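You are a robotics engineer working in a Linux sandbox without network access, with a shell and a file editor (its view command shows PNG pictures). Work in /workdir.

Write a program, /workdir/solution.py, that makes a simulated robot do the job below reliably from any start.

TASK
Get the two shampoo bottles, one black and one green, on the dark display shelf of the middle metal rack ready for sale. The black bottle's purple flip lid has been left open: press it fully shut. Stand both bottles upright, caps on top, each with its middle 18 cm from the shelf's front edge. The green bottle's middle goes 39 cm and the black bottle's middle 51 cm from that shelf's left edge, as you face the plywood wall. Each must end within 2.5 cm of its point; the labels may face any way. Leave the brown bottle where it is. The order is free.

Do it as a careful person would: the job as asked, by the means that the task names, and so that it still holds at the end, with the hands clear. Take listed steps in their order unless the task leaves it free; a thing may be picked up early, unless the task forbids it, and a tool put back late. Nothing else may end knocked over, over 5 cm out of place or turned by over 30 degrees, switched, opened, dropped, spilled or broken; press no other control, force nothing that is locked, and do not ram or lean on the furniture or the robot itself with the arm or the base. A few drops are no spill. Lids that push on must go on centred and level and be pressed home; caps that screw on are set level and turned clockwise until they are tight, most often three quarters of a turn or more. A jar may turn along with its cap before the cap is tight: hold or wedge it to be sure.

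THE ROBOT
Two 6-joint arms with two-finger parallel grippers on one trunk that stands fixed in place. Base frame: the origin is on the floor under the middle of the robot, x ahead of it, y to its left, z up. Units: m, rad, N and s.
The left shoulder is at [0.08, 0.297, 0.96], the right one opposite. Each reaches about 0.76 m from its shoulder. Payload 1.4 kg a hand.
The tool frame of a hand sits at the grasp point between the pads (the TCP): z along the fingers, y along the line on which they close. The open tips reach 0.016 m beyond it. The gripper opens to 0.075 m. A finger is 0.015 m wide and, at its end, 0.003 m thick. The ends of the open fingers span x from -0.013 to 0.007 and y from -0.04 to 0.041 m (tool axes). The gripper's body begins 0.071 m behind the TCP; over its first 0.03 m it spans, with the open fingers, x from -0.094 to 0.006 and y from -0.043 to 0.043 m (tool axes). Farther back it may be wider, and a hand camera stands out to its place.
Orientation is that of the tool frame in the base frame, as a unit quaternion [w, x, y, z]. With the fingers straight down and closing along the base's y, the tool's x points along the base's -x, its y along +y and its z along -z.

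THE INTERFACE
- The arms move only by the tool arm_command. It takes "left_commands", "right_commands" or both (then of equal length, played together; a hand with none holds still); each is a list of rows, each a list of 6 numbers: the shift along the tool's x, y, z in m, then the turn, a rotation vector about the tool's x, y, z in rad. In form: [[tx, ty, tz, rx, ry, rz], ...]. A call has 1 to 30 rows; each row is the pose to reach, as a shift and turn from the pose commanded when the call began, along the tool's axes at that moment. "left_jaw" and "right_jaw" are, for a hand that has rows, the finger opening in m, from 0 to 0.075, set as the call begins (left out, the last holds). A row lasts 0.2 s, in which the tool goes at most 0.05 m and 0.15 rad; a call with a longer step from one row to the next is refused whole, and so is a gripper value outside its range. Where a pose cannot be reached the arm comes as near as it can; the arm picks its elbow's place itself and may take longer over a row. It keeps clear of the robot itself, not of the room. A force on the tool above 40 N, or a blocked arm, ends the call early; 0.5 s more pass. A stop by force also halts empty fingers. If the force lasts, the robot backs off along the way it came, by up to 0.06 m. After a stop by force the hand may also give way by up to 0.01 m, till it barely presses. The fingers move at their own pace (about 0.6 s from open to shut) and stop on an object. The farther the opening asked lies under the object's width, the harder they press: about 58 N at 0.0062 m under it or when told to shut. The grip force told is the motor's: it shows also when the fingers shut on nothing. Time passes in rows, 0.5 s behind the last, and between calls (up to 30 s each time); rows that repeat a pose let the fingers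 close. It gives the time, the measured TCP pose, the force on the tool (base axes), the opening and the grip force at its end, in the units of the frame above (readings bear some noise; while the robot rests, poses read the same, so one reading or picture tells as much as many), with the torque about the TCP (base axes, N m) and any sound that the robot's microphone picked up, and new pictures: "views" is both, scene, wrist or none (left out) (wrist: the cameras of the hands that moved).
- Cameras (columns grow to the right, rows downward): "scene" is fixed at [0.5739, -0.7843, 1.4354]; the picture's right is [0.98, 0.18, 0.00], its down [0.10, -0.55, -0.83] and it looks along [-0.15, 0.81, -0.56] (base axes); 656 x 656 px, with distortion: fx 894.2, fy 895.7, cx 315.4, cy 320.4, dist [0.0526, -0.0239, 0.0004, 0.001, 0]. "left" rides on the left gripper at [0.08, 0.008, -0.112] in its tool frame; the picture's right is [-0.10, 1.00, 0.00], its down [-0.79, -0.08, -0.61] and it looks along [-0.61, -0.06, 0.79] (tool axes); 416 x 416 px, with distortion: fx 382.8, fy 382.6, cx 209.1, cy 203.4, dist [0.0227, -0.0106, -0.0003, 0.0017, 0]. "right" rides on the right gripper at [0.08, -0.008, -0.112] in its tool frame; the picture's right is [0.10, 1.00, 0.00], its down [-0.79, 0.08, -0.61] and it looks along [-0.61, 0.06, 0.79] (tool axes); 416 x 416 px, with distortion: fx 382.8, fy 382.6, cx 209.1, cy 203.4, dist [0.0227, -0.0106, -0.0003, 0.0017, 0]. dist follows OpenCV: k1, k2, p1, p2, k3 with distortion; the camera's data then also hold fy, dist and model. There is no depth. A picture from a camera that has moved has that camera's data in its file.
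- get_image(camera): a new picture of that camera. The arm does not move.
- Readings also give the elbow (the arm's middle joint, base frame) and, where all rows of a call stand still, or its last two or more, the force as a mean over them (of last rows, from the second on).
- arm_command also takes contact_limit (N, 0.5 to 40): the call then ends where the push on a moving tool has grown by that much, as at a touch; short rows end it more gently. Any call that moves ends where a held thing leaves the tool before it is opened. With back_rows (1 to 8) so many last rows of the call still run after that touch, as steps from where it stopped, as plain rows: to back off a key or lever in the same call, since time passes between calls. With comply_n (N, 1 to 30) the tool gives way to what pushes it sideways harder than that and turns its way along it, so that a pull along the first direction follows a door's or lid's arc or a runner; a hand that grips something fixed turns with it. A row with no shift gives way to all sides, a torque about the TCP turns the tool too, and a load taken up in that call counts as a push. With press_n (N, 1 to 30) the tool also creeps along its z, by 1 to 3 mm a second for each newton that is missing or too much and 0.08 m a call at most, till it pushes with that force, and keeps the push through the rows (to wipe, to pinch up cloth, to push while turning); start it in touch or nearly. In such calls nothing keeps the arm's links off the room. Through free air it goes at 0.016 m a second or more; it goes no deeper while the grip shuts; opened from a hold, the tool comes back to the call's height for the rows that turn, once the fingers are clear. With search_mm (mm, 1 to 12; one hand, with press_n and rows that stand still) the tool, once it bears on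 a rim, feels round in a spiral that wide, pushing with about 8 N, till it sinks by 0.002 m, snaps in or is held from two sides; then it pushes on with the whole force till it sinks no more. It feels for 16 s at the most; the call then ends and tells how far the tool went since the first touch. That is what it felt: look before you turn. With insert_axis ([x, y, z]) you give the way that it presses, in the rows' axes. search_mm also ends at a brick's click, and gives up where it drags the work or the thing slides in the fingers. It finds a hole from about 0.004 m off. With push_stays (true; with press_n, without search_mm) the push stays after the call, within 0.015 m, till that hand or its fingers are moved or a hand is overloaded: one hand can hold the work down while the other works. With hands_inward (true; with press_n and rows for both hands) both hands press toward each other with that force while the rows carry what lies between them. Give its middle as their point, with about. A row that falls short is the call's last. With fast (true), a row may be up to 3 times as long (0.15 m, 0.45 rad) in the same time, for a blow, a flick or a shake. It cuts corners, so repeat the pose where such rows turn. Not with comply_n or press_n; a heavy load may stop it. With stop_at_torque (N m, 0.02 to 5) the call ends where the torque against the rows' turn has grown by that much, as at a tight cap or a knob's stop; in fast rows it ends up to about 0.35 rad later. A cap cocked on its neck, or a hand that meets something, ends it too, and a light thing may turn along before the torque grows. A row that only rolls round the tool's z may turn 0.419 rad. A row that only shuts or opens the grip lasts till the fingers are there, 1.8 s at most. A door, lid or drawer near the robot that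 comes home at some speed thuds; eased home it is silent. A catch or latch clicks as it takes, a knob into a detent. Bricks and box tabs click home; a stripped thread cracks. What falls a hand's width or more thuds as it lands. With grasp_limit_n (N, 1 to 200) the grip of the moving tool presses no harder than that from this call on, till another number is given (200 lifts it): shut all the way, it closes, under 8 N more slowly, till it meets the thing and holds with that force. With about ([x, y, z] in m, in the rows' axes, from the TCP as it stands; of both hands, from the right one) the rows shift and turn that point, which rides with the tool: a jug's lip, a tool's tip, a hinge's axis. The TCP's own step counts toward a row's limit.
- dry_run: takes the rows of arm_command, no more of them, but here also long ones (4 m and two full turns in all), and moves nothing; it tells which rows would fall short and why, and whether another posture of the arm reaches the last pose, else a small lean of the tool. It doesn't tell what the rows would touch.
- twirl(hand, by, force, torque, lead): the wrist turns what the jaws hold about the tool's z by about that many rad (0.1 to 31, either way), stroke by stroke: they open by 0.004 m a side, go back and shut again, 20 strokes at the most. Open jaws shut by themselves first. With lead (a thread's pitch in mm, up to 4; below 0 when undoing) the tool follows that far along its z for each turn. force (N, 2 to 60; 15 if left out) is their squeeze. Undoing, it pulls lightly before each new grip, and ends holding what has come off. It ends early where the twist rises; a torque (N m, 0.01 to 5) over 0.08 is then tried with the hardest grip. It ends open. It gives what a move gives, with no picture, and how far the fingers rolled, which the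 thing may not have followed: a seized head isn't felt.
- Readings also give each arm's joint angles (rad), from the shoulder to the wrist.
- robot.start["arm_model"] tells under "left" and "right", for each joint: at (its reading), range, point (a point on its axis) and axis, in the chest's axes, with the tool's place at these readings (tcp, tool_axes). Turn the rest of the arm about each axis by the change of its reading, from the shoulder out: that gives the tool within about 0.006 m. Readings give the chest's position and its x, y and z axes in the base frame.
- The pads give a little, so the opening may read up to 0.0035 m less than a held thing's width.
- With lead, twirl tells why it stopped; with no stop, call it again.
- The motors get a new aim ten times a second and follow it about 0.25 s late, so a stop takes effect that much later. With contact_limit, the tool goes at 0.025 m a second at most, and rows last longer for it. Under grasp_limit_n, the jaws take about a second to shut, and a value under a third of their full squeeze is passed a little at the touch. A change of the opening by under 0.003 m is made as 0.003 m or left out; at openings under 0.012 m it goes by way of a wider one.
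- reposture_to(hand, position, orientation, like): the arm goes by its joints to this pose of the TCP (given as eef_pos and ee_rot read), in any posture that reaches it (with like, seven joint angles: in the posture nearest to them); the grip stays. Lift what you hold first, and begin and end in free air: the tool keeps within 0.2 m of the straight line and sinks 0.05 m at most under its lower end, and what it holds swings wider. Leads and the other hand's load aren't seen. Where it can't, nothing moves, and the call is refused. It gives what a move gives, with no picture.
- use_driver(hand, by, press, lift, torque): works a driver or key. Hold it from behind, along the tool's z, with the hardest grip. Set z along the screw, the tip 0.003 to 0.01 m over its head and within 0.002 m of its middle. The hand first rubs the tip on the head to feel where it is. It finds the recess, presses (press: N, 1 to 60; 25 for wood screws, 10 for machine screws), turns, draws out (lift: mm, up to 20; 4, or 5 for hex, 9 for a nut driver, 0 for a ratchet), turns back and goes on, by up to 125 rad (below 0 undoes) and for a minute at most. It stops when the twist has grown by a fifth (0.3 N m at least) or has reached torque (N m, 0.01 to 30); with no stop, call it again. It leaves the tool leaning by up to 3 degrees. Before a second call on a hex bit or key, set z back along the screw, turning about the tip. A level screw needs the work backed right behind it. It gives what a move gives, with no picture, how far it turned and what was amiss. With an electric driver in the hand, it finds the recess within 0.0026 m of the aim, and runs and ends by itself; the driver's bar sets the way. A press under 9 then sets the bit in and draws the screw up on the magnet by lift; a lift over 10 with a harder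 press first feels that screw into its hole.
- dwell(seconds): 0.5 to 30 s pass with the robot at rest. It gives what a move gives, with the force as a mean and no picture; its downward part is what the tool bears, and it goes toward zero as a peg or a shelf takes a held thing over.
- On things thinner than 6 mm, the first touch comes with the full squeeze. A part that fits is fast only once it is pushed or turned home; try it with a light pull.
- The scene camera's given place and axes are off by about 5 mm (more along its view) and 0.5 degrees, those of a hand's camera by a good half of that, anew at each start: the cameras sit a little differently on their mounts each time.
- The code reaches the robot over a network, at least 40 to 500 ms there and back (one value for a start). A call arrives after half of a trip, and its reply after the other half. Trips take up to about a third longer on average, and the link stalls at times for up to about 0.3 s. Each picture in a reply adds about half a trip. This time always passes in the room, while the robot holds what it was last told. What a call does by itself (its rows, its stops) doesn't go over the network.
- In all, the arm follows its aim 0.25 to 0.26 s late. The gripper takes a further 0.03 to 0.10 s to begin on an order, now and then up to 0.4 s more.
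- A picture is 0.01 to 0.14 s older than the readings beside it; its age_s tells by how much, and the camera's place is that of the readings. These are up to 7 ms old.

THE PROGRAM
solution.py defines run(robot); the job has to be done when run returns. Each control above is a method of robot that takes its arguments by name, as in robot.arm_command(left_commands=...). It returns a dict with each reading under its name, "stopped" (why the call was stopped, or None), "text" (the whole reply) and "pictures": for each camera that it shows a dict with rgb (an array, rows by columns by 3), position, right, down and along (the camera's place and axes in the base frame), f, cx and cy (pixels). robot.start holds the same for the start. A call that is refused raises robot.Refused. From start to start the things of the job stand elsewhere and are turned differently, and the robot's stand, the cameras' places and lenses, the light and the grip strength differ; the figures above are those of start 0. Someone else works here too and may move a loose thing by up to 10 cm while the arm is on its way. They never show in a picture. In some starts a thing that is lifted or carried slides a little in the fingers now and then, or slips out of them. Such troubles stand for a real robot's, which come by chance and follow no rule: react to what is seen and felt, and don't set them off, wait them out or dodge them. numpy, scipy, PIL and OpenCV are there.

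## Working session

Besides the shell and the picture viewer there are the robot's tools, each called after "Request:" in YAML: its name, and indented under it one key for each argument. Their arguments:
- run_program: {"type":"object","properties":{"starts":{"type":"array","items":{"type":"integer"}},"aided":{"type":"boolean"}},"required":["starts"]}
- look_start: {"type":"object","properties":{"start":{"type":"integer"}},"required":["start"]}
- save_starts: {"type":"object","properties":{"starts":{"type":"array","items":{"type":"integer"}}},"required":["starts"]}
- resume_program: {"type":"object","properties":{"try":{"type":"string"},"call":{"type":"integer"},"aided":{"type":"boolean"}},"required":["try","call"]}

Start 0 reads:
time_s: 0.0
left_eef_pos: [0.3566, 0.2515, 0.9607]
left_ee_rot: [0.003, 0.001, 1.0, 0.003]
left_ft_force: [0.3, 0.3, -0.2]
left_moment: [-0.02, 0.01, 0.02]
left_finger_gap: 0.075
left_grasp_force: 0.1
left_joint angles: [0.145, 0.272, 0.0, 1.592, 1.274, 1.578, 0.143]
left_elbow: [0.1501, 0.287, 1.2139]
right_eef_pos: [0.3182, -0.1023, 0.961]
right_ee_rot: [0.004, -0.001, 1.0, -0.001]
right_ft_force: [0.5, -0.3, -0.7]
right_moment: [0.0, -0.01, -0.03]
right_finger_gap: 0.075
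right_grasp_force: 0.0
right_joint angles: [0.581, 0.34, 0.0, 1.501, 1.297, 1.576, 0.579]
right_elbow: [0.1499, -0.241, 1.209]
chest position: [-0.0001, -0.0001, 0.9601]
chest axes: [[1.0, -0.0002, 0.0], [0.0002, 1.0, 0.0], [0.0, 0.0, 1.0]]
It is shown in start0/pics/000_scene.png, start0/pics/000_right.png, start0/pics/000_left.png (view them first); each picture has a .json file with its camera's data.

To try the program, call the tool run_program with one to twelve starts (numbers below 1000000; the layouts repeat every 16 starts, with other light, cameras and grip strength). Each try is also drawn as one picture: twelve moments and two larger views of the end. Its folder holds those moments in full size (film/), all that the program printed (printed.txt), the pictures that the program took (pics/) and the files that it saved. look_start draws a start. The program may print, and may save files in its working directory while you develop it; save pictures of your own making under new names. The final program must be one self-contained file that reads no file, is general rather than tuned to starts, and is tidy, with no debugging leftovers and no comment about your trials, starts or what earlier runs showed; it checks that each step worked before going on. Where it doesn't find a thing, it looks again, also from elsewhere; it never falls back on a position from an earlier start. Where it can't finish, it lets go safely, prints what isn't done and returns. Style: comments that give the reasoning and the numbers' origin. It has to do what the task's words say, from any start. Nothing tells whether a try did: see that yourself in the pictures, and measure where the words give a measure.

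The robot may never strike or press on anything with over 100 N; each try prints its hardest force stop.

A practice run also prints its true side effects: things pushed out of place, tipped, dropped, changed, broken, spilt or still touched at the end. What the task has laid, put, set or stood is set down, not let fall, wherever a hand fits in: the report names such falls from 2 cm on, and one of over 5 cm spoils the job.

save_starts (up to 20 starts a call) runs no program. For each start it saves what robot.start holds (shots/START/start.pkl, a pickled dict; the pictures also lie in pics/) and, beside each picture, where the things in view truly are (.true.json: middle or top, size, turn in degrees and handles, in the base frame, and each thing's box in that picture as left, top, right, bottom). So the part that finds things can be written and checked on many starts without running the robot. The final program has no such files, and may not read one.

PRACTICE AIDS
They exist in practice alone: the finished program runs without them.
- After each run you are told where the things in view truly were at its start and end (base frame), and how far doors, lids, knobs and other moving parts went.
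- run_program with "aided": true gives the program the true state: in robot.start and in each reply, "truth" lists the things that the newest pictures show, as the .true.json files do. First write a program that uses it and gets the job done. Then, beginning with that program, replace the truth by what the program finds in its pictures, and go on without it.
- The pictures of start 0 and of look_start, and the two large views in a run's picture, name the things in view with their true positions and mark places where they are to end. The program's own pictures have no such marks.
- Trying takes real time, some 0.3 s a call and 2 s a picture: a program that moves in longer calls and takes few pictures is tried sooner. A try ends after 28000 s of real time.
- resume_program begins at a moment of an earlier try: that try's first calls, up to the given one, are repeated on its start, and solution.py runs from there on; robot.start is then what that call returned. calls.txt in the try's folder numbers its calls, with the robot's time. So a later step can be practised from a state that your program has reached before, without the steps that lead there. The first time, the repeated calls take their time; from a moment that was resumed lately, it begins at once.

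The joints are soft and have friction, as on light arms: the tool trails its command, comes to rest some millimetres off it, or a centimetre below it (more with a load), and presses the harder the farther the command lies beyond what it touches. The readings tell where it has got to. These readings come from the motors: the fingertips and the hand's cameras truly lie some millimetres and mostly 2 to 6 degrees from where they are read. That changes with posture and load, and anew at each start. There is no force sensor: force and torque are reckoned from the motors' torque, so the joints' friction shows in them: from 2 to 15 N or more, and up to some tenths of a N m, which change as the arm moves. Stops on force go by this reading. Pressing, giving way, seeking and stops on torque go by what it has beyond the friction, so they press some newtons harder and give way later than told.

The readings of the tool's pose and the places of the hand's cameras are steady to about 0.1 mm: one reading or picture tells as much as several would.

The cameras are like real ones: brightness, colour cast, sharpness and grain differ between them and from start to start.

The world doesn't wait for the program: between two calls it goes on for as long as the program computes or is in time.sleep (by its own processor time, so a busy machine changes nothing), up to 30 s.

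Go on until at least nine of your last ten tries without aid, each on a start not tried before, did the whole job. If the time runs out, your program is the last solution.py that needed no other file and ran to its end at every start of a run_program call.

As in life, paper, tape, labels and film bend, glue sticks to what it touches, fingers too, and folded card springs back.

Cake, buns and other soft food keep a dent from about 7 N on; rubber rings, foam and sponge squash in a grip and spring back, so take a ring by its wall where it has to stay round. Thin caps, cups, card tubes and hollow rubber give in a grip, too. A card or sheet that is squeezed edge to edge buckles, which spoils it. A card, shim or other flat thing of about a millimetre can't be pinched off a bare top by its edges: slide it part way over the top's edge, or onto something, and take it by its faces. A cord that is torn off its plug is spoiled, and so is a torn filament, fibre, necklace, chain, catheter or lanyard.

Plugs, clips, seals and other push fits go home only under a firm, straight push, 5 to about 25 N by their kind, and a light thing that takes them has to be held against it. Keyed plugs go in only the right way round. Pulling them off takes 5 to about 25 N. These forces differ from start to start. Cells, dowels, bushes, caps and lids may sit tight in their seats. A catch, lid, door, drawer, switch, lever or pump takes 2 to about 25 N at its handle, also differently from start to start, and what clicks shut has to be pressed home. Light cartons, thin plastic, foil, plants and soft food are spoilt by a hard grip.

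```bash
cd /workdir; ls -laR . | head -50; for f in start0/pics/*.json; do echo $f; cat $f; echo; done; nproc; free -g; python3 -c "import numpy, scipy, cv2, PIL; print(numpy.__version__, scipy.__version__, cv2.__version__, PIL.__version__)"; pip list 2>/dev/null
```

```text
.:
total 16
drwxr-xr-x  4 agent agent 4096 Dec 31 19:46 .
drwxr-xr-x 22 root  root  4096 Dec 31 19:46 ..
drwxr-xr-x  2 agent agent 4096 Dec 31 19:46 pics
drwxr-xr-x  3 agent agent 4096 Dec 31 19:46 start0

./pics:
total 8
drwxr-xr-x 2 agent agent 4096 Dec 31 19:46 .
drwxr-xr-x 4 agent agent 4096 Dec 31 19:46 ..

./start0:
total 12
drwxr-xr-x 3 agent agent 4096 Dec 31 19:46 .
drwxr-xr-x 4 agent agent 4096 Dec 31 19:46 ..
drwxr-xr-x 2 agent agent 4096 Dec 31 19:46 pics

./start0/pics:
total 960
drwxr-xr-x 2 agent agent   4096 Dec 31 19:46 .
drwxr-xr-x 3 agent agent   4096 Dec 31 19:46 ..
-rw-r--r-- 1 agent agent    277 Jan  1  1970 000_left.json
-rw-r--r-- 1 agent agent 240737 Jan  1  1970 000_left.png
-rw-r--r-- 1 agent agent    276 Jan  1  1970 000_right.json
-rw-r--r-- 1 agent agent 178289 Jan  1  1970 000_right.png
-rw-r--r-- 1 agent agent    274 Jan  1  1970 000_scene.json
-rw-r--r-- 1 agent agent 539877 Jan  1  1970 000_scene.png
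start0/pics/000_left.json
{"position": [0.2755, 0.2585, 1.0721], "right": [0.0982, 0.9951, 0.0079], "down": [0.7838, -0.0822, 0.6156], "along": [0.6132, -0.0543, -0.788], "f": 382.8, "cx": 209.1, "cy": 203.4, "fy": 382.6, "dist": [0.0227, -0.0106, -0.0003, 0.0017, 0], "model": "radial", "age_s": 0.097}
start0/pics/000_right.json
{"position": [0.2378, -0.1107, 1.072], "right": [-0.0999, 0.995, 0.0003], "down": [0.7834, 0.0785, 0.6165], "along": [0.6134, 0.0618, -0.7874], "f": 382.8, "cx": 209.1, "cy": 203.4, "fy": 382.6, "dist": [0.0227, -0.0106, -0.0003, 0.0017, 0], "model": "radial", "age_s": 0.083}
start0/pics/000_scene.json
{"position": [0.5739, -0.7843, 1.4354], "right": [0.9829, 0.1842, 0.0], "down": [0.1036, -0.553, -0.8267], "along": [-0.1523, 0.8126, -0.5626], "f": 894.2, "cx": 315.4, "cy": 320.4, "fy": 895.7, "dist": [0.0526, -0.0239, 0.0004, 0.001, 0], "model": "radial", "age_s": 0.081}
2
               total        used        free      shared  buff/cache   available
Mem:               3           0           3           0           0           3
Swap:              0           0           0
2.3.5 1.16.1 4.12.0 12.3.0
```

View /workdir/start0/pics/000_scene.png

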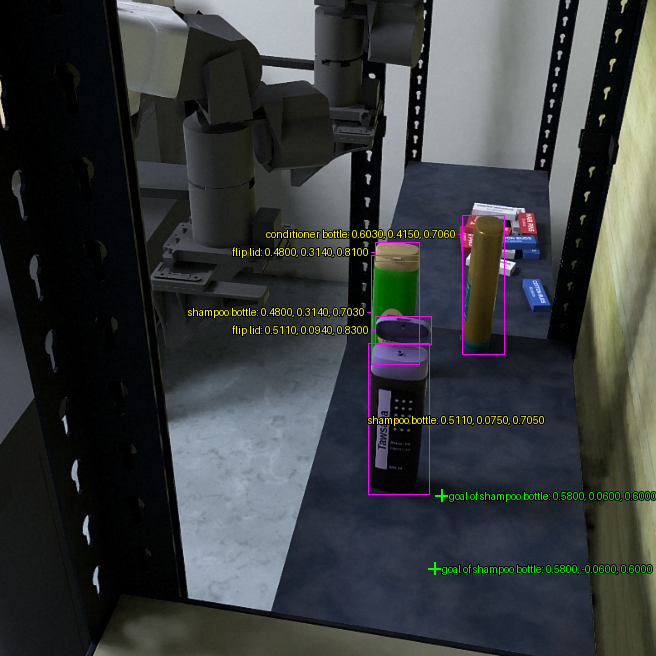

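View /workdir/start0/pics/000_right.png

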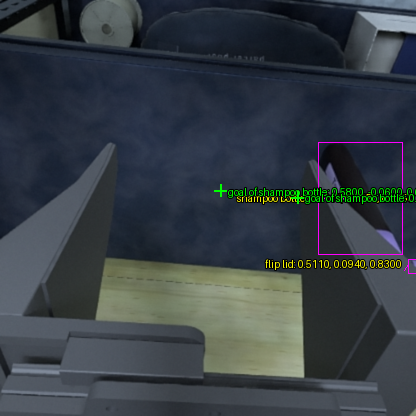

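View /workdir/start0/pics/000_left.png

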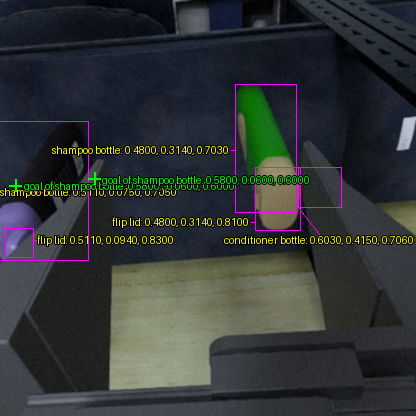

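Request:
save_starts:
  starts: [0,1,2,3,4,5,6,7,8,9,10,11,12,13,14,15]

```text
shots/0: start.pkl, pics/000_scene.true.json, pics/000_right.true.json, pics/000_left.true.json
shots/1: start.pkl, pics/000_scene.true.json, pics/000_right.true.json, pics/000_left.true.json
shots/2: start.pkl, pics/000_scene.true.json, pics/000_right.true.json, pics/000_left.true.json
shots/3: start.pkl, pics/000_scene.true.json, pics/000_right.true.json, pics/000_left.true.json
shots/4: start.pkl, pics/000_scene.true.json, pics/000_right.true.json, pics/000_left.true.json
shots/5: start.pkl, pics/000_scene.true.json, pics/000_right.true.json, pics/000_left.true.json
shots/6: start.pkl, pics/000_scene.true.json, pics/000_right.true.json, pics/000_left.true.json
shots/7: start.pkl, pics/000_scene.true.json, pics/000_right.true.json, pics/000_left.true.json
shots/8: start.pkl, pics/000_scene.true.json, pics/000_right.true.json, pics/000_left.true.json
shots/9: start.pkl, pics/000_scene.true.json, pics/000_right.true.json, pics/000_left.true.json
shots/10: start.pkl, pics/000_scene.true.json, pics/000_right.true.json, pics/000_left.true.json
shots/11: start.pkl, pics/000_scene.true.json, pics/000_right.true.json, pics/000_left.true.json
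shots/12: start.pkl, pics/000_scene.true.json, pics/000_right.true.json, pics/000_left.true.json
shots/13: start.pkl, pics/000_scene.true.json, pics/000_right.true.json, pics/000_left.true.json
shots/14: start.pkl, pics/000_scene.true.json, pics/000_right.true.json, pics/000_left.true.json
shots/15: start.pkl, pics/000_scene.true.json, pics/000_right.true.json, pics/000_left.true.json
```

```bash
cd /workdir; ls -R shots/0; cat shots/0/pics/000_scene.true.json; echo; python3 -c "
import pickle, pprint
s=pickle.load(open('shots/0/start.pkl','rb'))
for k,v in s.items():
    if k=='pictures':
        for c,p in v.items(): print(c,{a:(b if a!='rgb' else b.shape) for a,b in p.items()})
    else: print(k, repr(v))
"
```

```text
shots/0:
pics
start.pkl

shots/0/pics:
000_left.json
000_left.png
000_left.true.json
000_right.json
000_right.png
000_right.true.json
000_scene.json
000_scene.png
000_scene.true.json
{"time_s": 0.0, "things": [{"name": "flip lid", "centre": [0.511, 0.094, 0.83], "handles": [[0.511, 0.087, 0.849]], "moves": "turns", "axis": [-1.0, 0.0, 0.0], "pivot": [0.511, 0.093, 0.811], "now": 80.0, "shut_open": [0.0, 165.0], "box": [375, 316, 431, 344]}, {"name": "shampoo bottle", "centre": [0.511, 0.075, 0.705], "size": [0.067, 0.038, 0.211], "yaw": 0.0, "tilt": 0, "foot_top_z": [0.6, 0.811], "box": [368, 343, 429, 494]}, {"name": "middle rack display shelf", "top": [0.578, -0.001, 0.6], "size": [0.815, 0.327], "yaw": -90.0}, {"name": "shampoo bottle", "centre": [0.48, 0.314, 0.703], "size": [0.063, 0.036, 0.206], "yaw": 0.0, "tilt": 0, "foot_top_z": [0.6, 0.806], "box": [371, 255, 419, 364]}, {"name": "flip lid", "centre": [0.48, 0.314, 0.81], "handles": [[0.48, 0.294, 0.807]], "moves": "turns", "axis": [-1.0, 0.0, 0.0], "pivot": [0.48, 0.332, 0.806], "now": -0.0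, "shut_open": [0.0, 165.0], "box": [375, 242, 419, 261]}, {"name": "conditioner bottle", "centre": [0.603, 0.415, 0.706], "size": [0.062, 0.044, 0.213], "yaw": -86.0, "tilt": 0, "foot_top_z": [0.6, 0.813], "box": [462, 215, 504, 354]}]}
stopped None
text 'time_s: 0.0\nleft_eef_pos: [0.3566, 0.2515, 0.9607]\nleft_ee_rot: [0.003, 0.001, 1.0, 0.003]\nleft_ft_force: [0.3, 0.3, -0.2]\nleft_moment: [-0.02, 0.01, 0.02]\nleft_finger_gap: 0.075\nleft_grasp_force: 0.1\nleft_joint angles: [0.145, 0.272, 0.0, 1.592, 1.274, 1.578, 0.143]\nleft_elbow: [0.1501, 0.287, 1.2139]\nright_eef_pos: [0.3182, -0.1023, 0.961]\nright_ee_rot: [0.004, -0.001, 1.0, -0.001]\nright_ft_force: [0.5, -0.3, -0.7]\nright_moment: [0.0, -0.01, -0.03]\nright_finger_gap: 0.075\nright_grasp_force: 0.0\nright_joint angles: [0.581, 0.34, 0.0, 1.501, 1.297, 1.576, 0.579]\nright_elbow: [0.1499, -0.241, 1.209]\nchest position: [-0.0001, -0.0001, 0.9601]\nchest axes: [[1.0, -0.0002, 0.0], [0.0002, 1.0, 0.0], [0.0, 0.0, 1.0]]'
time_s 0.0
left_eef_pos [0.3566, 0.2515, 0.9607]
left_ee_rot [0.003, 0.001, 1.0, 0.003]
left_ft_force [0.3, 0.3, -0.2]
left_moment [-0.02, 0.01, 0.02]
left_finger_gap 0.075
left_grasp_force 0.1
left_joint angles [0.145, 0.272, 0.0, 1.592, 1.274, 1.578, 0.143]
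left_elbow [0.1501, 0.287, 1.2139]
right_eef_pos [0.3182, -0.1023, 0.961]
right_ee_rot [0.004, -0.001, 1.0, -0.001]
right_ft_force [0.5, -0.3, -0.7]
right_moment [0.0, -0.01, -0.03]
right_finger_gap 0.075
right_grasp_force 0.0
right_joint angles [0.581, 0.34, 0.0, 1.501, 1.297, 1.576, 0.579]
right_elbow [0.1499, -0.241, 1.209]
chest position [-0.0001, -0.0001, 0.9601]
chest axes [[1.0, -0.0002, 0.0], [0.0002, 1.0, 0.0], [0.0, 0.0, 1.0]]
scene {'position': array([ 0.5739, -0.7843,  1.4354]), 'right': array([0.9829, 0.1842, 0.    ]), 'down': array([ 0.1036, -0.553 , -0.8267]), 'along': array([-0.1523,  0.8126, -0.5626]), 'f': 894.2, 'cx': 315.4, 'cy': 320.4, 'fy': 895.7, 'dist': array([ 0.0526, -0.0239,  0.0004,  0.001 ,  0.    ]), 'model': 'radial', 'age_s': 0.081, 'rgb': (656, 656, 3)}
right {'position': array([ 0.2378, -0.1107,  1.072 ]), 'right': array([-9.99e-02,  9.95e-01,  3.00e-04]), 'down': array([0.7834, 0.0785, 0.6165]), 'along': array([ 0.6134,  0.0618, -0.7874]), 'f': 382.8, 'cx': 209.1, 'cy': 203.4, 'fy': 382.6, 'dist': array([ 0.0227, -0.0106, -0.0003,  0.0017,  0.    ]), 'model': 'radial', 'age_s': 0.083, 'rgb': (416, 416, 3)}
left {'position': array([0.2755, 0.2585, 1.0721]), 'right': array([0.0982, 0.9951, 0.0079]), 'down': array([ 0.7838, -0.0822,  0.6156]), 'along': array([ 0.6132, -0.0543, -0.788 ]), 'f': 382.8, 'cx': 209.1, 'cy': 203.4, 'fy': 382.6, 'dist': array([ 0.0227, -0.0106, -0.0003,  0.0017,  0.    ]), 'model': 'radial', 'age_s': 0.097, 'rgb': (416, 416, 3)}
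arm_model {'left': {'at': [0.14469, 0.2714, 0.0, 1.59104, 1.27374, 1.57725, 0.14382], 'range': [[-2.58309, 3.01942], [-1.53589, 2.05949], [0.0, 0.0], [0.03491, 3.05433], [-1.53589, 1.53589], [0.03491, 3.10669], [-2.05949, 2.05949]], 'point': [[0.06, 0.3, -0.0409], [0.0798, 0.2971, 0.0], [0.0798, 0.2971, 0.0], [0.1498, 0.2869, 0.2543], [0.3991, 0.2506, 0.2413], [0.4386, 0.2449, 0.1676], [0.3997, 0.2507, 0.132]], 'axis': [[0.0, 0.0, -1.0], [0.1441, 0.9896, 0.0], [0.0, 0.0, 0.0], [0.1441, 0.9896, 0.0], [0.1441, 0.9896, 0.0], [0.9895, -0.1441, 0.0054], [-0.0063, -0.0055, 1.0]], 'slides': [False, False, False, False, False, False, False], 'tcp': [0.3566, 0.2515, 0.0008], 'tool_axes': [[-1.0, 0.0008, -0.0063], [0.0007, 1.0, 0.0056], [0.0063, 0.0055, -1.0]]}, 'right': {'at': [0.58154, 0.33982, 0.0, 1.50046, 1.29643, 1.57533, 0.57927], 'range': [[-2.58309, 3.01942], [-1.53589, 2.05949], [0.0, 0.0], [0.03491, 3.05433], [-1.53589, 1.53589], [0.03491, 3.10669], [-2.05949, 2.05949]], 'point': [[0.06, -0.3, -0.0409], [0.0767, -0.289, 0.0], [0.0767, -0.289, 0.0], [0.1502, -0.2406, 0.2489], [0.3609, -0.1021, 0.2415], [0.3942, -0.0803, 0.1677], [0.3615, -0.102, 0.1322]], 'axis': [[0.0, 0.0, 1.0], [-0.5493, 0.8356, 0.0], [0.0, 0.0, 0.0], [-0.5493, 0.8356, 0.0], [-0.5493, 0.8356, 0.0], [-0.8356, -0.5493, -0.0048], [0.0065, -0.0012, -1.0]], 'slides': [False, False, False, False, False, False, False], 'tcp': [0.3183, -0.1023, 0.0009], 'tool_axes': [[-1.0, -0.0023, -0.0065], [-0.0023, 1.0, -0.0012], [0.0065, -0.0012, -1.0]]}}
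```

```bash
cd /workdir; mkdir -p tmp; python3 -c "
import pickle, numpy as np, cv2
for part in range(4):
    ims=[]
    for i in range(part*4,part*4+4):
        s=pickle.load(open(f'shots/{i}/start.pkl','rb'))
        im=s['pictures']['scene']['rgb'][:,:,::-1].copy()
        cv2.putText(im,str(i),(10,30),0,1,(0,255,255),2)
        ims.append(im)
    cv2.imwrite(f'tmp/scenes{part}.png',np.vstack([np.hstack(ims[:2]),np.hstack(ims[2:])]))
"
```

```text
(no output)
```

View /workdir/tmp/scenes0.png

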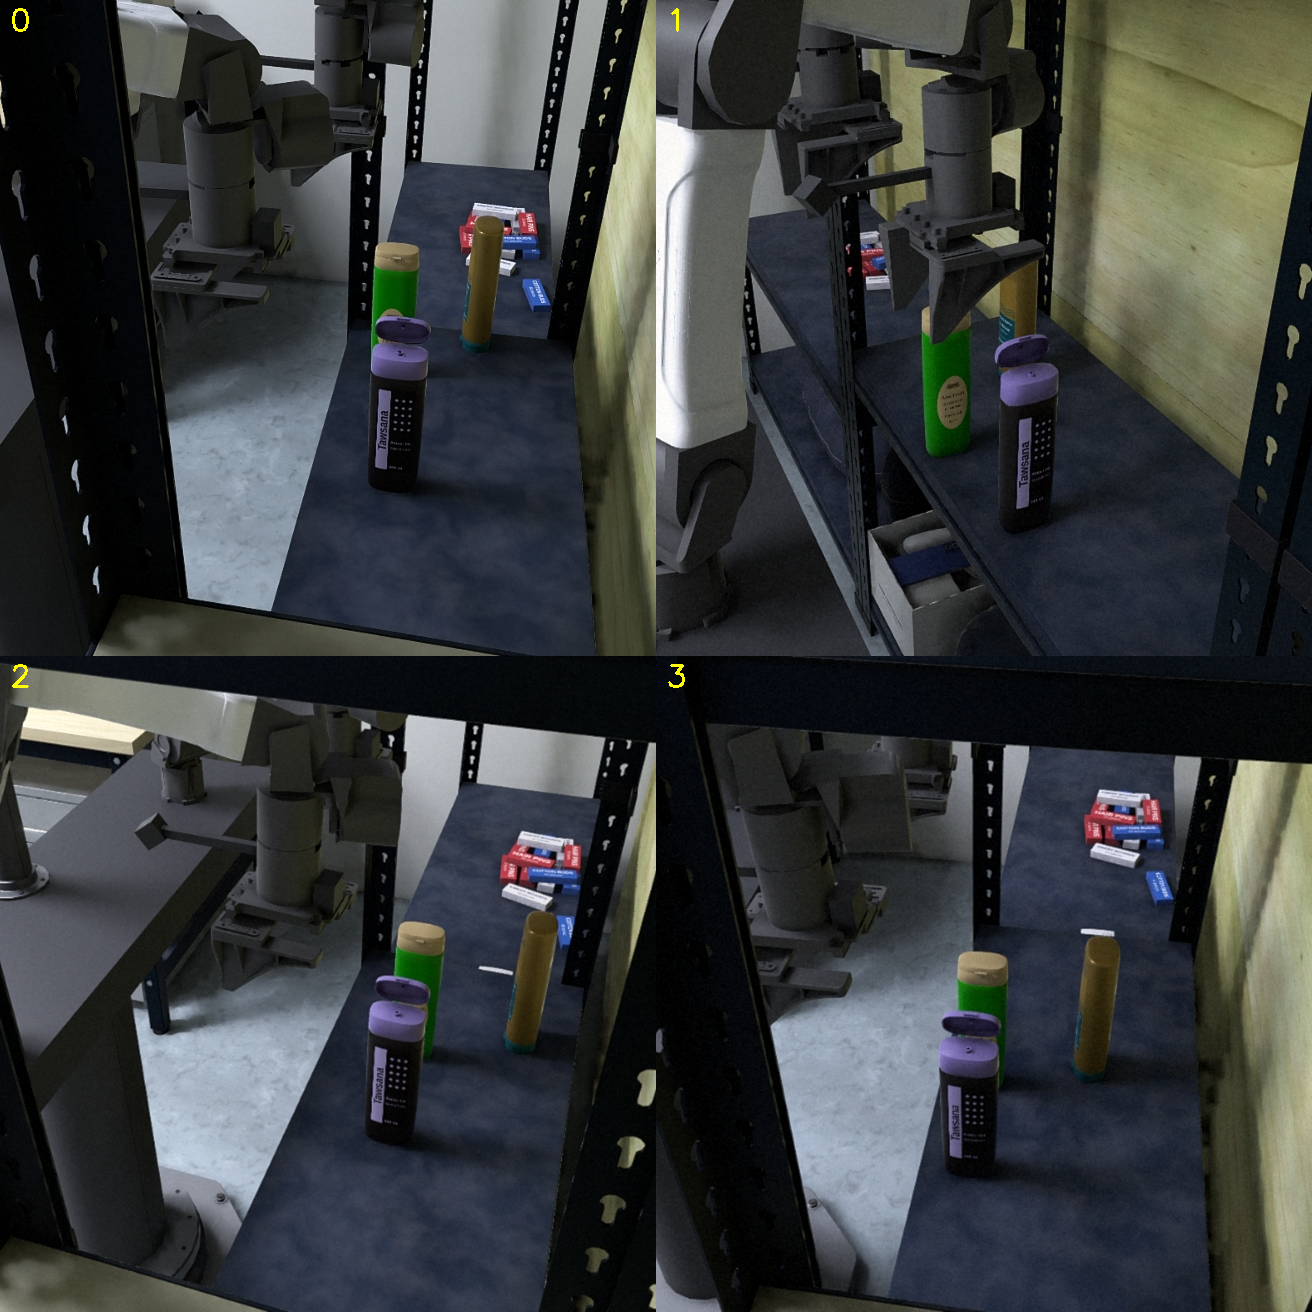

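View /workdir/tmp/scenes1.png

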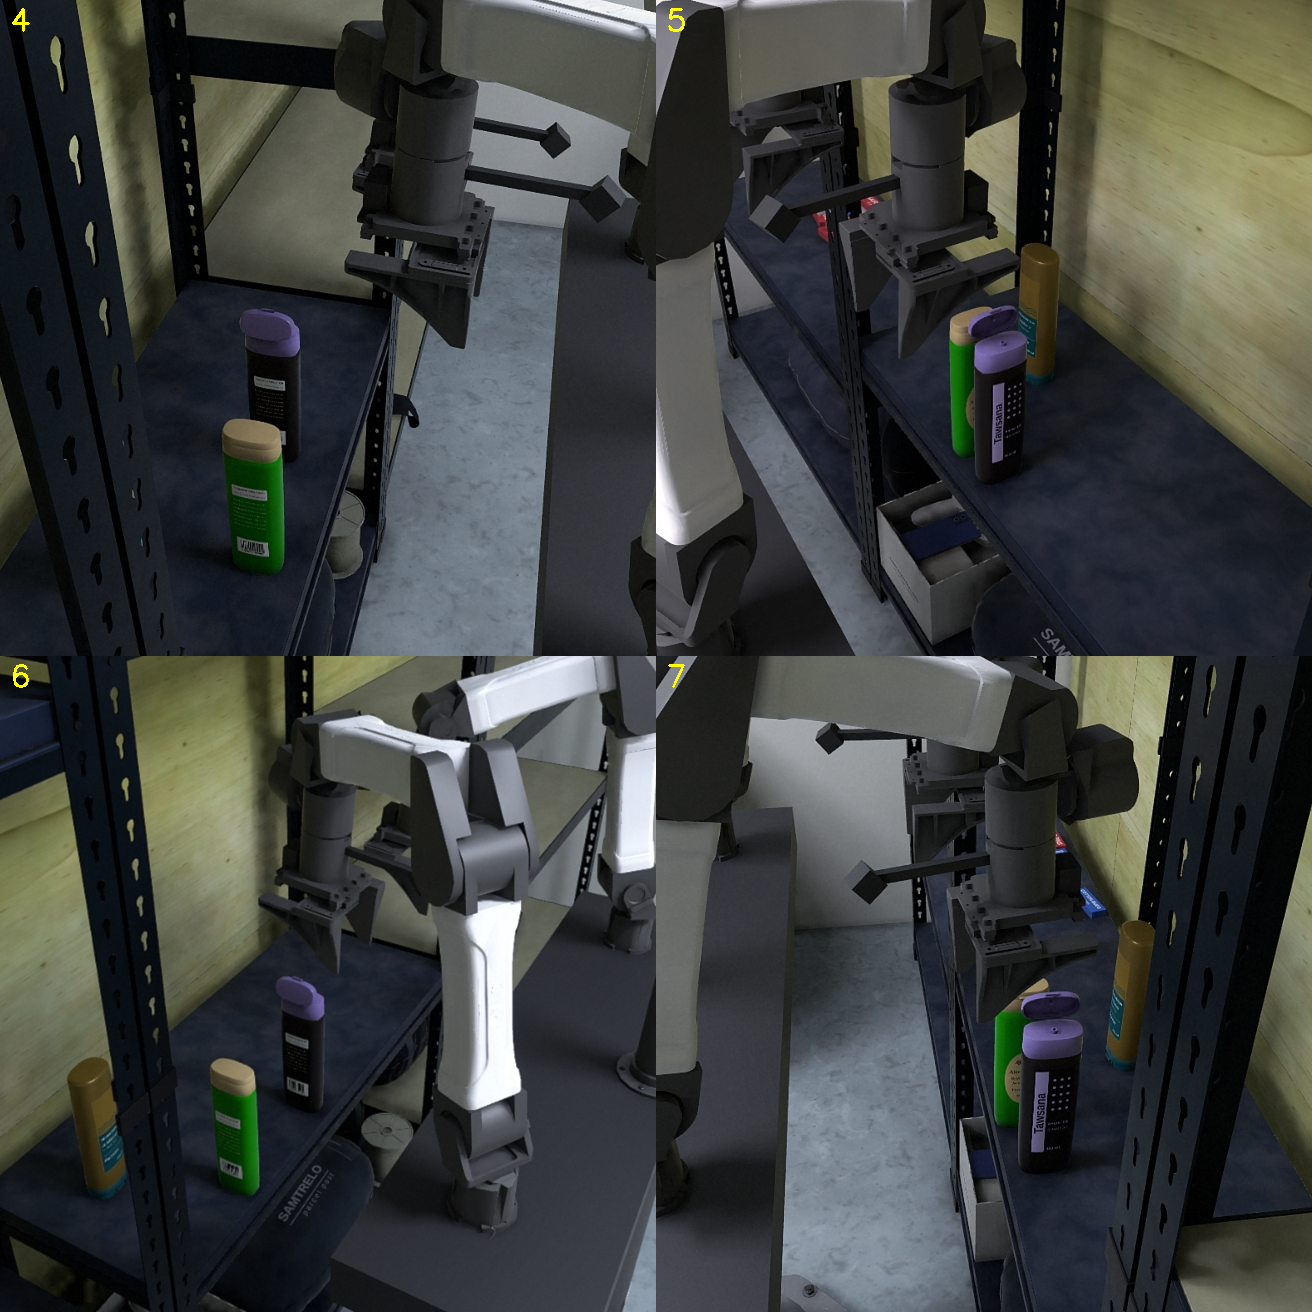

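```bash
cd /workdir; python3 -c "
import pickle, json, numpy as np
for i in range(16):
    s=pickle.load(open(f'shots/{i}/start.pkl','rb'))
    print('==',i, s['left_eef_pos'], s['right_eef_pos'], s['pictures']['scene']['position'], s['pictures']['scene']['along'], s['pictures']['scene']['f'])
    seen={}
    for c in ['scene','left','right']:
        t=json.load(open(f'shots/{i}/pics/000_{c}.true.json'))
        for o in t['things']:
            o.pop('box',None); 
            seen[json.dumps(o)]=o
    for o in seen.values():
        if o['name']=='flip lid': print('   lid',o['centre'],'piv',o['pivot'],'ax',o['axis'],'now',o['now'],'h',o['handles'])
        else: print('  ',o['name'][:12],o.get('centre',o.get('top')),o['size'],o['yaw'],o.get('tilt'))
"
```

```text
== 0 [0.3566, 0.2515, 0.9607] [0.3182, -0.1023, 0.961] [ 0.5739 -0.7843  1.4354] [-0.1523  0.8126 -0.5626] 894.2
   lid [0.511, 0.094, 0.83] piv [0.511, 0.093, 0.811] ax [-1.0, 0.0, 0.0] now 80.0 h [[0.511, 0.087, 0.849]]
   shampoo bott [0.511, 0.075, 0.705] [0.067, 0.038, 0.211] 0.0 0
   middle rack  [0.578, -0.001, 0.6] [0.815, 0.327] -90.0 None
   shampoo bott [0.48, 0.314, 0.703] [0.063, 0.036, 0.206] 0.0 0
   lid [0.48, 0.314, 0.81] piv [0.48, 0.332, 0.806] ax [-1.0, 0.0, 0.0] now -0.0 h [[0.48, 0.294, 0.807]]
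   conditioner  [0.603, 0.415, 0.706] [0.062, 0.044, 0.213] -86.0 0
== 1 [0.2647, 0.0617, 1.0092] [0.3015, -0.1437, 0.9608] [ 0.0399 -0.8017  1.3289] [ 0.3748  0.7933 -0.4797] 894.2
   lid [0.463, -0.06, 0.83] piv [0.463, -0.061, 0.811] ax [-1.0, 0.0, 0.0] now 80.0 h [[0.463, -0.067, 0.849]]
   shampoo bott [0.463, -0.079, 0.705] [0.067, 0.038, 0.211] 0.0 0
   middle rack  [0.578, -0.051, 0.6] [0.815, 0.327] -90.0 None
   shampoo bott [0.44, 0.093, 0.703] [0.063, 0.036, 0.206] 0.0 0
   lid [0.44, 0.093, 0.81] piv [0.44, 0.111, 0.806] ax [-1.0, 0.0, 0.0] now -0.0 h [[0.44, 0.073, 0.807]]
== 2 [0.3088, 0.1323, 0.9608] [0.3526, -0.1786, 0.961] [ 0.6339 -0.827   1.4748] [-0.2401  0.7545 -0.6109] 894.2
   lid [0.485, -0.028, 0.83] piv [0.485, -0.029, 0.811] ax [-1.0, 0.0, 0.0] now 80.0 h [[0.485, -0.035, 0.849]]
   shampoo bott [0.485, -0.047, 0.705] [0.067, 0.038, 0.211] 0.0 0
   middle rack  [0.528, -0.101, 0.6] [0.815, 0.327] -90.0 None
   shampoo bott [0.476, 0.121, 0.703] [0.063, 0.036, 0.206] 0.0 0
   lid [0.476, 0.121, 0.81] piv [0.476, 0.139, 0.806] ax [-1.0, 0.0, 0.0] now -0.0 h [[0.476, 0.101, 0.807]]
   conditioner  [0.623, 0.19, 0.706] [0.062, 0.044, 0.213] -86.0 0
== 3 [0.3182, 0.102, 0.9608] [0.3136, -0.2348, 0.996] [ 0.5715 -0.7868  1.5085] [-0.1158  0.7501 -0.6511] 894.2
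   lid [0.465, -0.082, 0.83] piv [0.465, -0.083, 0.811] ax [-1.0, 0.0, 0.0] now 80.0 h [[0.465, -0.089, 0.849]]
   shampoo bott [0.465, -0.101, 0.705] [0.067, 0.038, 0.211] 0.0 0
   middle rack  [0.578, -0.051, 0.6] [0.815, 0.327] -90.0 None
   shampoo bott [0.459, 0.047, 0.703] [0.063, 0.036, 0.206] 0.0 0
   lid [0.459, 0.047, 0.81] piv [0.459, 0.065, 0.806] ax [-1.0, 0.0, 0.0] now -0.0 h [[0.459, 0.027, 0.807]]
   conditioner  [0.603, 0.093, 0.706] [0.062, 0.044, 0.213] -86.0 0
== 4 [0.2573, 0.0888, 1.0191] [0.3064, -0.1335, 0.962] [0.2253 0.7167 1.4714] [ 0.1962 -0.7725 -0.604 ] 894.2
   lid [0.492, -0.074, 0.83] piv [0.492, -0.075, 0.811] ax [-1.0, 0.0, 0.0] now 80.0 h [[0.492, -0.081, 0.849]]
   shampoo bott [0.492, -0.093, 0.705] [0.067, 0.038, 0.211] 0.0 0
   middle rack  [0.578, -0.001, 0.6] [0.815, 0.327] -90.0 None
   shampoo bott [0.462, 0.082, 0.703] [0.063, 0.036, 0.206] 0.0 0
   lid [0.462, 0.082, 0.81] piv [0.462, 0.1, 0.806] ax [-1.0, 0.0, 0.0] now -0.0 h [[0.462, 0.062, 0.807]]
== 5 [0.2516, 0.1039, 1.0157] [0.2807, -0.1795, 1.0094] [ 0.0344 -0.7563  1.4244] [ 0.4237  0.7115 -0.5605] 894.2
   lid [0.495, -0.008, 0.83] piv [0.495, -0.009, 0.811] ax [-1.0, 0.0, 0.0] now 80.0 h [[0.495, -0.015, 0.849]]
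   shampoo bott [0.495, -0.027, 0.705] [0.067, 0.038, 0.211] 0.0 0
   middle rack  [0.628, -0.101, 0.6] [0.815, 0.327] -90.0 None
   shampoo bott [0.492, 0.032, 0.703] [0.063, 0.036, 0.206] 0.0 0
   lid [0.492, 0.032, 0.81] piv [0.492, 0.049, 0.806] ax [-1.0, 0.0, 0.0] now -0.0 h [[0.492, 0.012, 0.807]]
== 6 [0.3037, 0.1383, 1.0068] [0.3037, -0.1327, 0.9624] [-0.1081  0.9428  1.5532] [ 0.4119 -0.7293 -0.5464] 894.2
   lid [0.446, 0.024, 0.83] piv [0.446, 0.023, 0.811] ax [-1.0, 0.0, 0.0] now 80.0 h [[0.446, 0.017, 0.849]]
   shampoo bott [0.446, 0.005, 0.705] [0.067, 0.038, 0.211] 0.0 0
   middle rack  [0.578, -0.051, 0.6] [0.815, 0.327] -90.0 None
   shampoo bott [0.438, 0.201, 0.703] [0.063, 0.036, 0.206] 0.0 0
   lid [0.438, 0.201, 0.81] piv [0.438, 0.219, 0.806] ax [-1.0, 0.0, 0.0] now -0.0 h [[0.438, 0.181, 0.807]]
== 7 [0.3187, 0.0968, 0.9616] [0.3442, -0.1927, 0.9605] [ 0.2479 -0.8332  1.4232] [ 0.1262  0.8047 -0.5801] 894.2
   lid [0.45, -0.065, 0.83] piv [0.45, -0.066, 0.811] ax [-1.0, 0.0, 0.0] now 80.0 h [[0.45, -0.072, 0.849]]
   shampoo bott [0.45, -0.084, 0.705] [0.067, 0.038, 0.211] 0.0 0
   middle rack  [0.578, -0.051, 0.6] [0.815, 0.327] -90.0 None
   shampoo bott [0.432, -0.002, 0.703] [0.063, 0.036, 0.206] 0.0 0
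   lid [0.432, -0.002, 0.81] piv [0.432, 0.016, 0.806] ax [-1.0, 0.0, 0.0] now -0.0 h [[0.432, -0.022, 0.807]]
   conditioner  [0.603, 0.097, 0.706] [0.062, 0.044, 0.213] -86.0 0
== 8 [0.2926, 0.1598, 1.0046] [0.3197, -0.0934, 0.9611] [ 0.7133 -0.8748  1.3481] [-0.2885  0.8357 -0.4673] 894.2
   lid [0.442, 0.118, 0.83] piv [0.442, 0.117, 0.811] ax [-1.0, 0.0, 0.0] now 80.0 h [[0.442, 0.111, 0.849]]
   shampoo bott [0.442, 0.099, 0.705] [0.067, 0.038, 0.211] 0.0 0
   middle rack  [0.578, -0.05, 0.6] [0.815, 0.327] -90.0 None
   shampoo bott [0.442, 0.243, 0.703] [0.063, 0.036, 0.206] 0.0 0
   lid [0.442, 0.243, 0.81] piv [0.442, 0.261, 0.806] ax [-1.0, 0.0, 0.0] now -0.0 h [[0.442, 0.223, 0.807]]
   conditioner  [0.603, 0.286, 0.706] [0.062, 0.044, 0.213] -86.0 0
== 9 [0.261, 0.0824, 1.0168] [0.3547, -0.1726, 0.9605] [ 0.6755 -0.7474  1.4887] [-0.2293  0.716  -0.6593] 894.2
   lid [0.541, -0.129, 0.83] piv [0.541, -0.13, 0.811] ax [-1.0, 0.0, 0.0] now 80.0 h [[0.541, -0.136, 0.849]]
   shampoo bott [0.541, -0.148, 0.705] [0.067, 0.038, 0.211] 0.0 0
   middle rack  [0.628, -0.001, 0.6] [0.815, 0.327] -90.0 None
   shampoo bott [0.546, 0.116, 0.703] [0.063, 0.036, 0.206] 0.0 0
   lid [0.546, 0.116, 0.81] piv [0.546, 0.133, 0.806] ax [-1.0, 0.0, 0.0] now -0.0 h [[0.546, 0.096, 0.807]]
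== 10 [0.2737, -0.0073, 0.9618] [0.2651, -0.2909, 0.9873] [-0.0032 -1.1609  1.5456] [ 0.2736  0.801  -0.5324] 894.2
   lid [0.404, -0.237, 0.83] piv [0.404, -0.238, 0.811] ax [-1.0, 0.0, 0.0] now 80.0 h [[0.404, -0.244, 0.849]]
   shampoo bott [0.404, -0.256, 0.705] [0.067, 0.038, 0.211] 0.0 0
   middle rack  [0.528, -0.1, 0.6] [0.815, 0.327] -90.0 None
   shampoo bott [0.378, -0.036, 0.703] [0.063, 0.036, 0.206] 0.0 0
   lid [0.378, -0.036, 0.81] piv [0.378, -0.018, 0.806] ax [-1.0, 0.0, 0.0] now -0.0 h [[0.378, -0.056, 0.807]]
   conditioner  [0.553, 0.072, 0.706] [0.062, 0.044, 0.213] -86.0 0
== 11 [0.3023, 0.1375, 0.9925] [0.3039, -0.1385, 0.9612] [ 0.2083 -0.6387  1.5712] [ 0.2507  0.6576 -0.7104] 894.2
   lid [0.527, 0.037, 0.83] piv [0.527, 0.036, 0.811] ax [-1.0, 0.0, 0.0] now 80.0 h [[0.527, 0.03, 0.849]]
   shampoo bott [0.527, 0.018, 0.705] [0.067, 0.038, 0.211] 0.0 0
   middle rack  [0.578, -0.051, 0.6] [0.815, 0.327] -90.0 None
   shampoo bott [0.53, 0.158, 0.703] [0.063, 0.036, 0.206] 0.0 0
   lid [0.53, 0.158, 0.81] piv [0.53, 0.175, 0.806] ax [-1.0, 0.0, 0.0] now -0.0 h [[0.53, 0.138, 0.807]]
== 12 [0.3096, 0.1242, 0.9612] [0.321, -0.0913, 0.9611] [ 0.2255 -1.2024  2.1836] [ 0.1417  0.6569 -0.7405] 894.2
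   lid [0.446, 0.065, 0.83] piv [0.446, 0.064, 0.811] ax [-1.0, 0.0, 0.0] now 80.0 h [[0.446, 0.058, 0.849]]
   shampoo bott [0.446, 0.046, 0.705] [0.067, 0.038, 0.211] 0.0 0
   middle rack  [0.578, -0.101, 0.6] [0.815, 0.327] -90.0 None
   shampoo bott [0.449, 0.192, 0.703] [0.063, 0.036, 0.206] 0.0 0
   lid [0.449, 0.192, 0.81] piv [0.449, 0.21, 0.806] ax [-1.0, 0.0, 0.0] now -0.0 h [[0.449, 0.172, 0.807]]
   conditioner  [0.603, 0.265, 0.706] [0.062, 0.044, 0.213] -86.0 0
== 13 [0.3239, 0.0861, 0.9609] [0.3752, -0.2092, 0.9607] [ 0.6906 -0.8313  1.4915] [-0.2867  0.7267 -0.6243] 894.2
   lid [0.442, -0.1, 0.83] piv [0.442, -0.101, 0.811] ax [-1.0, 0.0, 0.0] now 80.0 h [[0.442, -0.107, 0.849]]
   shampoo bott [0.442, -0.119, 0.705] [0.067, 0.038, 0.211] 0.0 0
   middle rack  [0.578, -0.101, 0.6] [0.815, 0.327] -90.0 None
   shampoo bott [0.434, 0.125, 0.703] [0.063, 0.036, 0.206] 0.0 0
   lid [0.434, 0.125, 0.81] piv [0.434, 0.143, 0.806] ax [-1.0, 0.0, 0.0] now -0.0 h [[0.434, 0.105, 0.807]]
   conditioner  [0.603, 0.239, 0.706] [0.062, 0.044, 0.213] -86.0 0
== 14 [0.3057, 0.1308, 0.986] [0.3139, -0.1179, 0.9881] [ 0.7091 -0.7812  1.4745] [-0.2851  0.7384 -0.6111] 894.2
   lid [0.498, -0.008, 0.83] piv [0.498, -0.009, 0.811] ax [-1.0, 0.0, 0.0] now 80.0 h [[0.498, -0.015, 0.849]]
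   shampoo bott [0.498, -0.027, 0.705] [0.067, 0.038, 0.211] 0.0 0
   middle rack  [0.578, -0.051, 0.6] [0.815, 0.327] -90.0 None
   shampoo bott [0.47, 0.231, 0.703] [0.063, 0.036, 0.206] 0.0 0
   lid [0.47, 0.231, 0.81] piv [0.47, 0.249, 0.806] ax [-1.0, 0.0, 0.0] now -0.0 h [[0.47, 0.211, 0.807]]
   conditioner  [0.603, 0.281, 0.706] [0.062, 0.044, 0.213] -86.0 0
== 15 [0.2616, 0.0723, 1.0188] [0.316, -0.2325, 1.0151] [ 0.0447 -0.7628  1.4456] [ 0.3709  0.7136 -0.5943] 894.2
   lid [0.467, -0.079, 0.83] piv [0.467, -0.08, 0.811] ax [-1.0, 0.0, 0.0] now 80.0 h [[0.467, -0.086, 0.849]]
   shampoo bott [0.467, -0.098, 0.705] [0.067, 0.038, 0.211] 0.0 0
   middle rack  [0.578, -0.101, 0.6] [0.815, 0.327] -90.0 None
   shampoo bott [0.445, 0.095, 0.703] [0.063, 0.036, 0.206] 0.0 0
   lid [0.445, 0.095, 0.81] piv [0.445, 0.113, 0.806] ax [-1.0, 0.0, 0.0] now -0.0 h [[0.445, 0.075, 0.807]]
```

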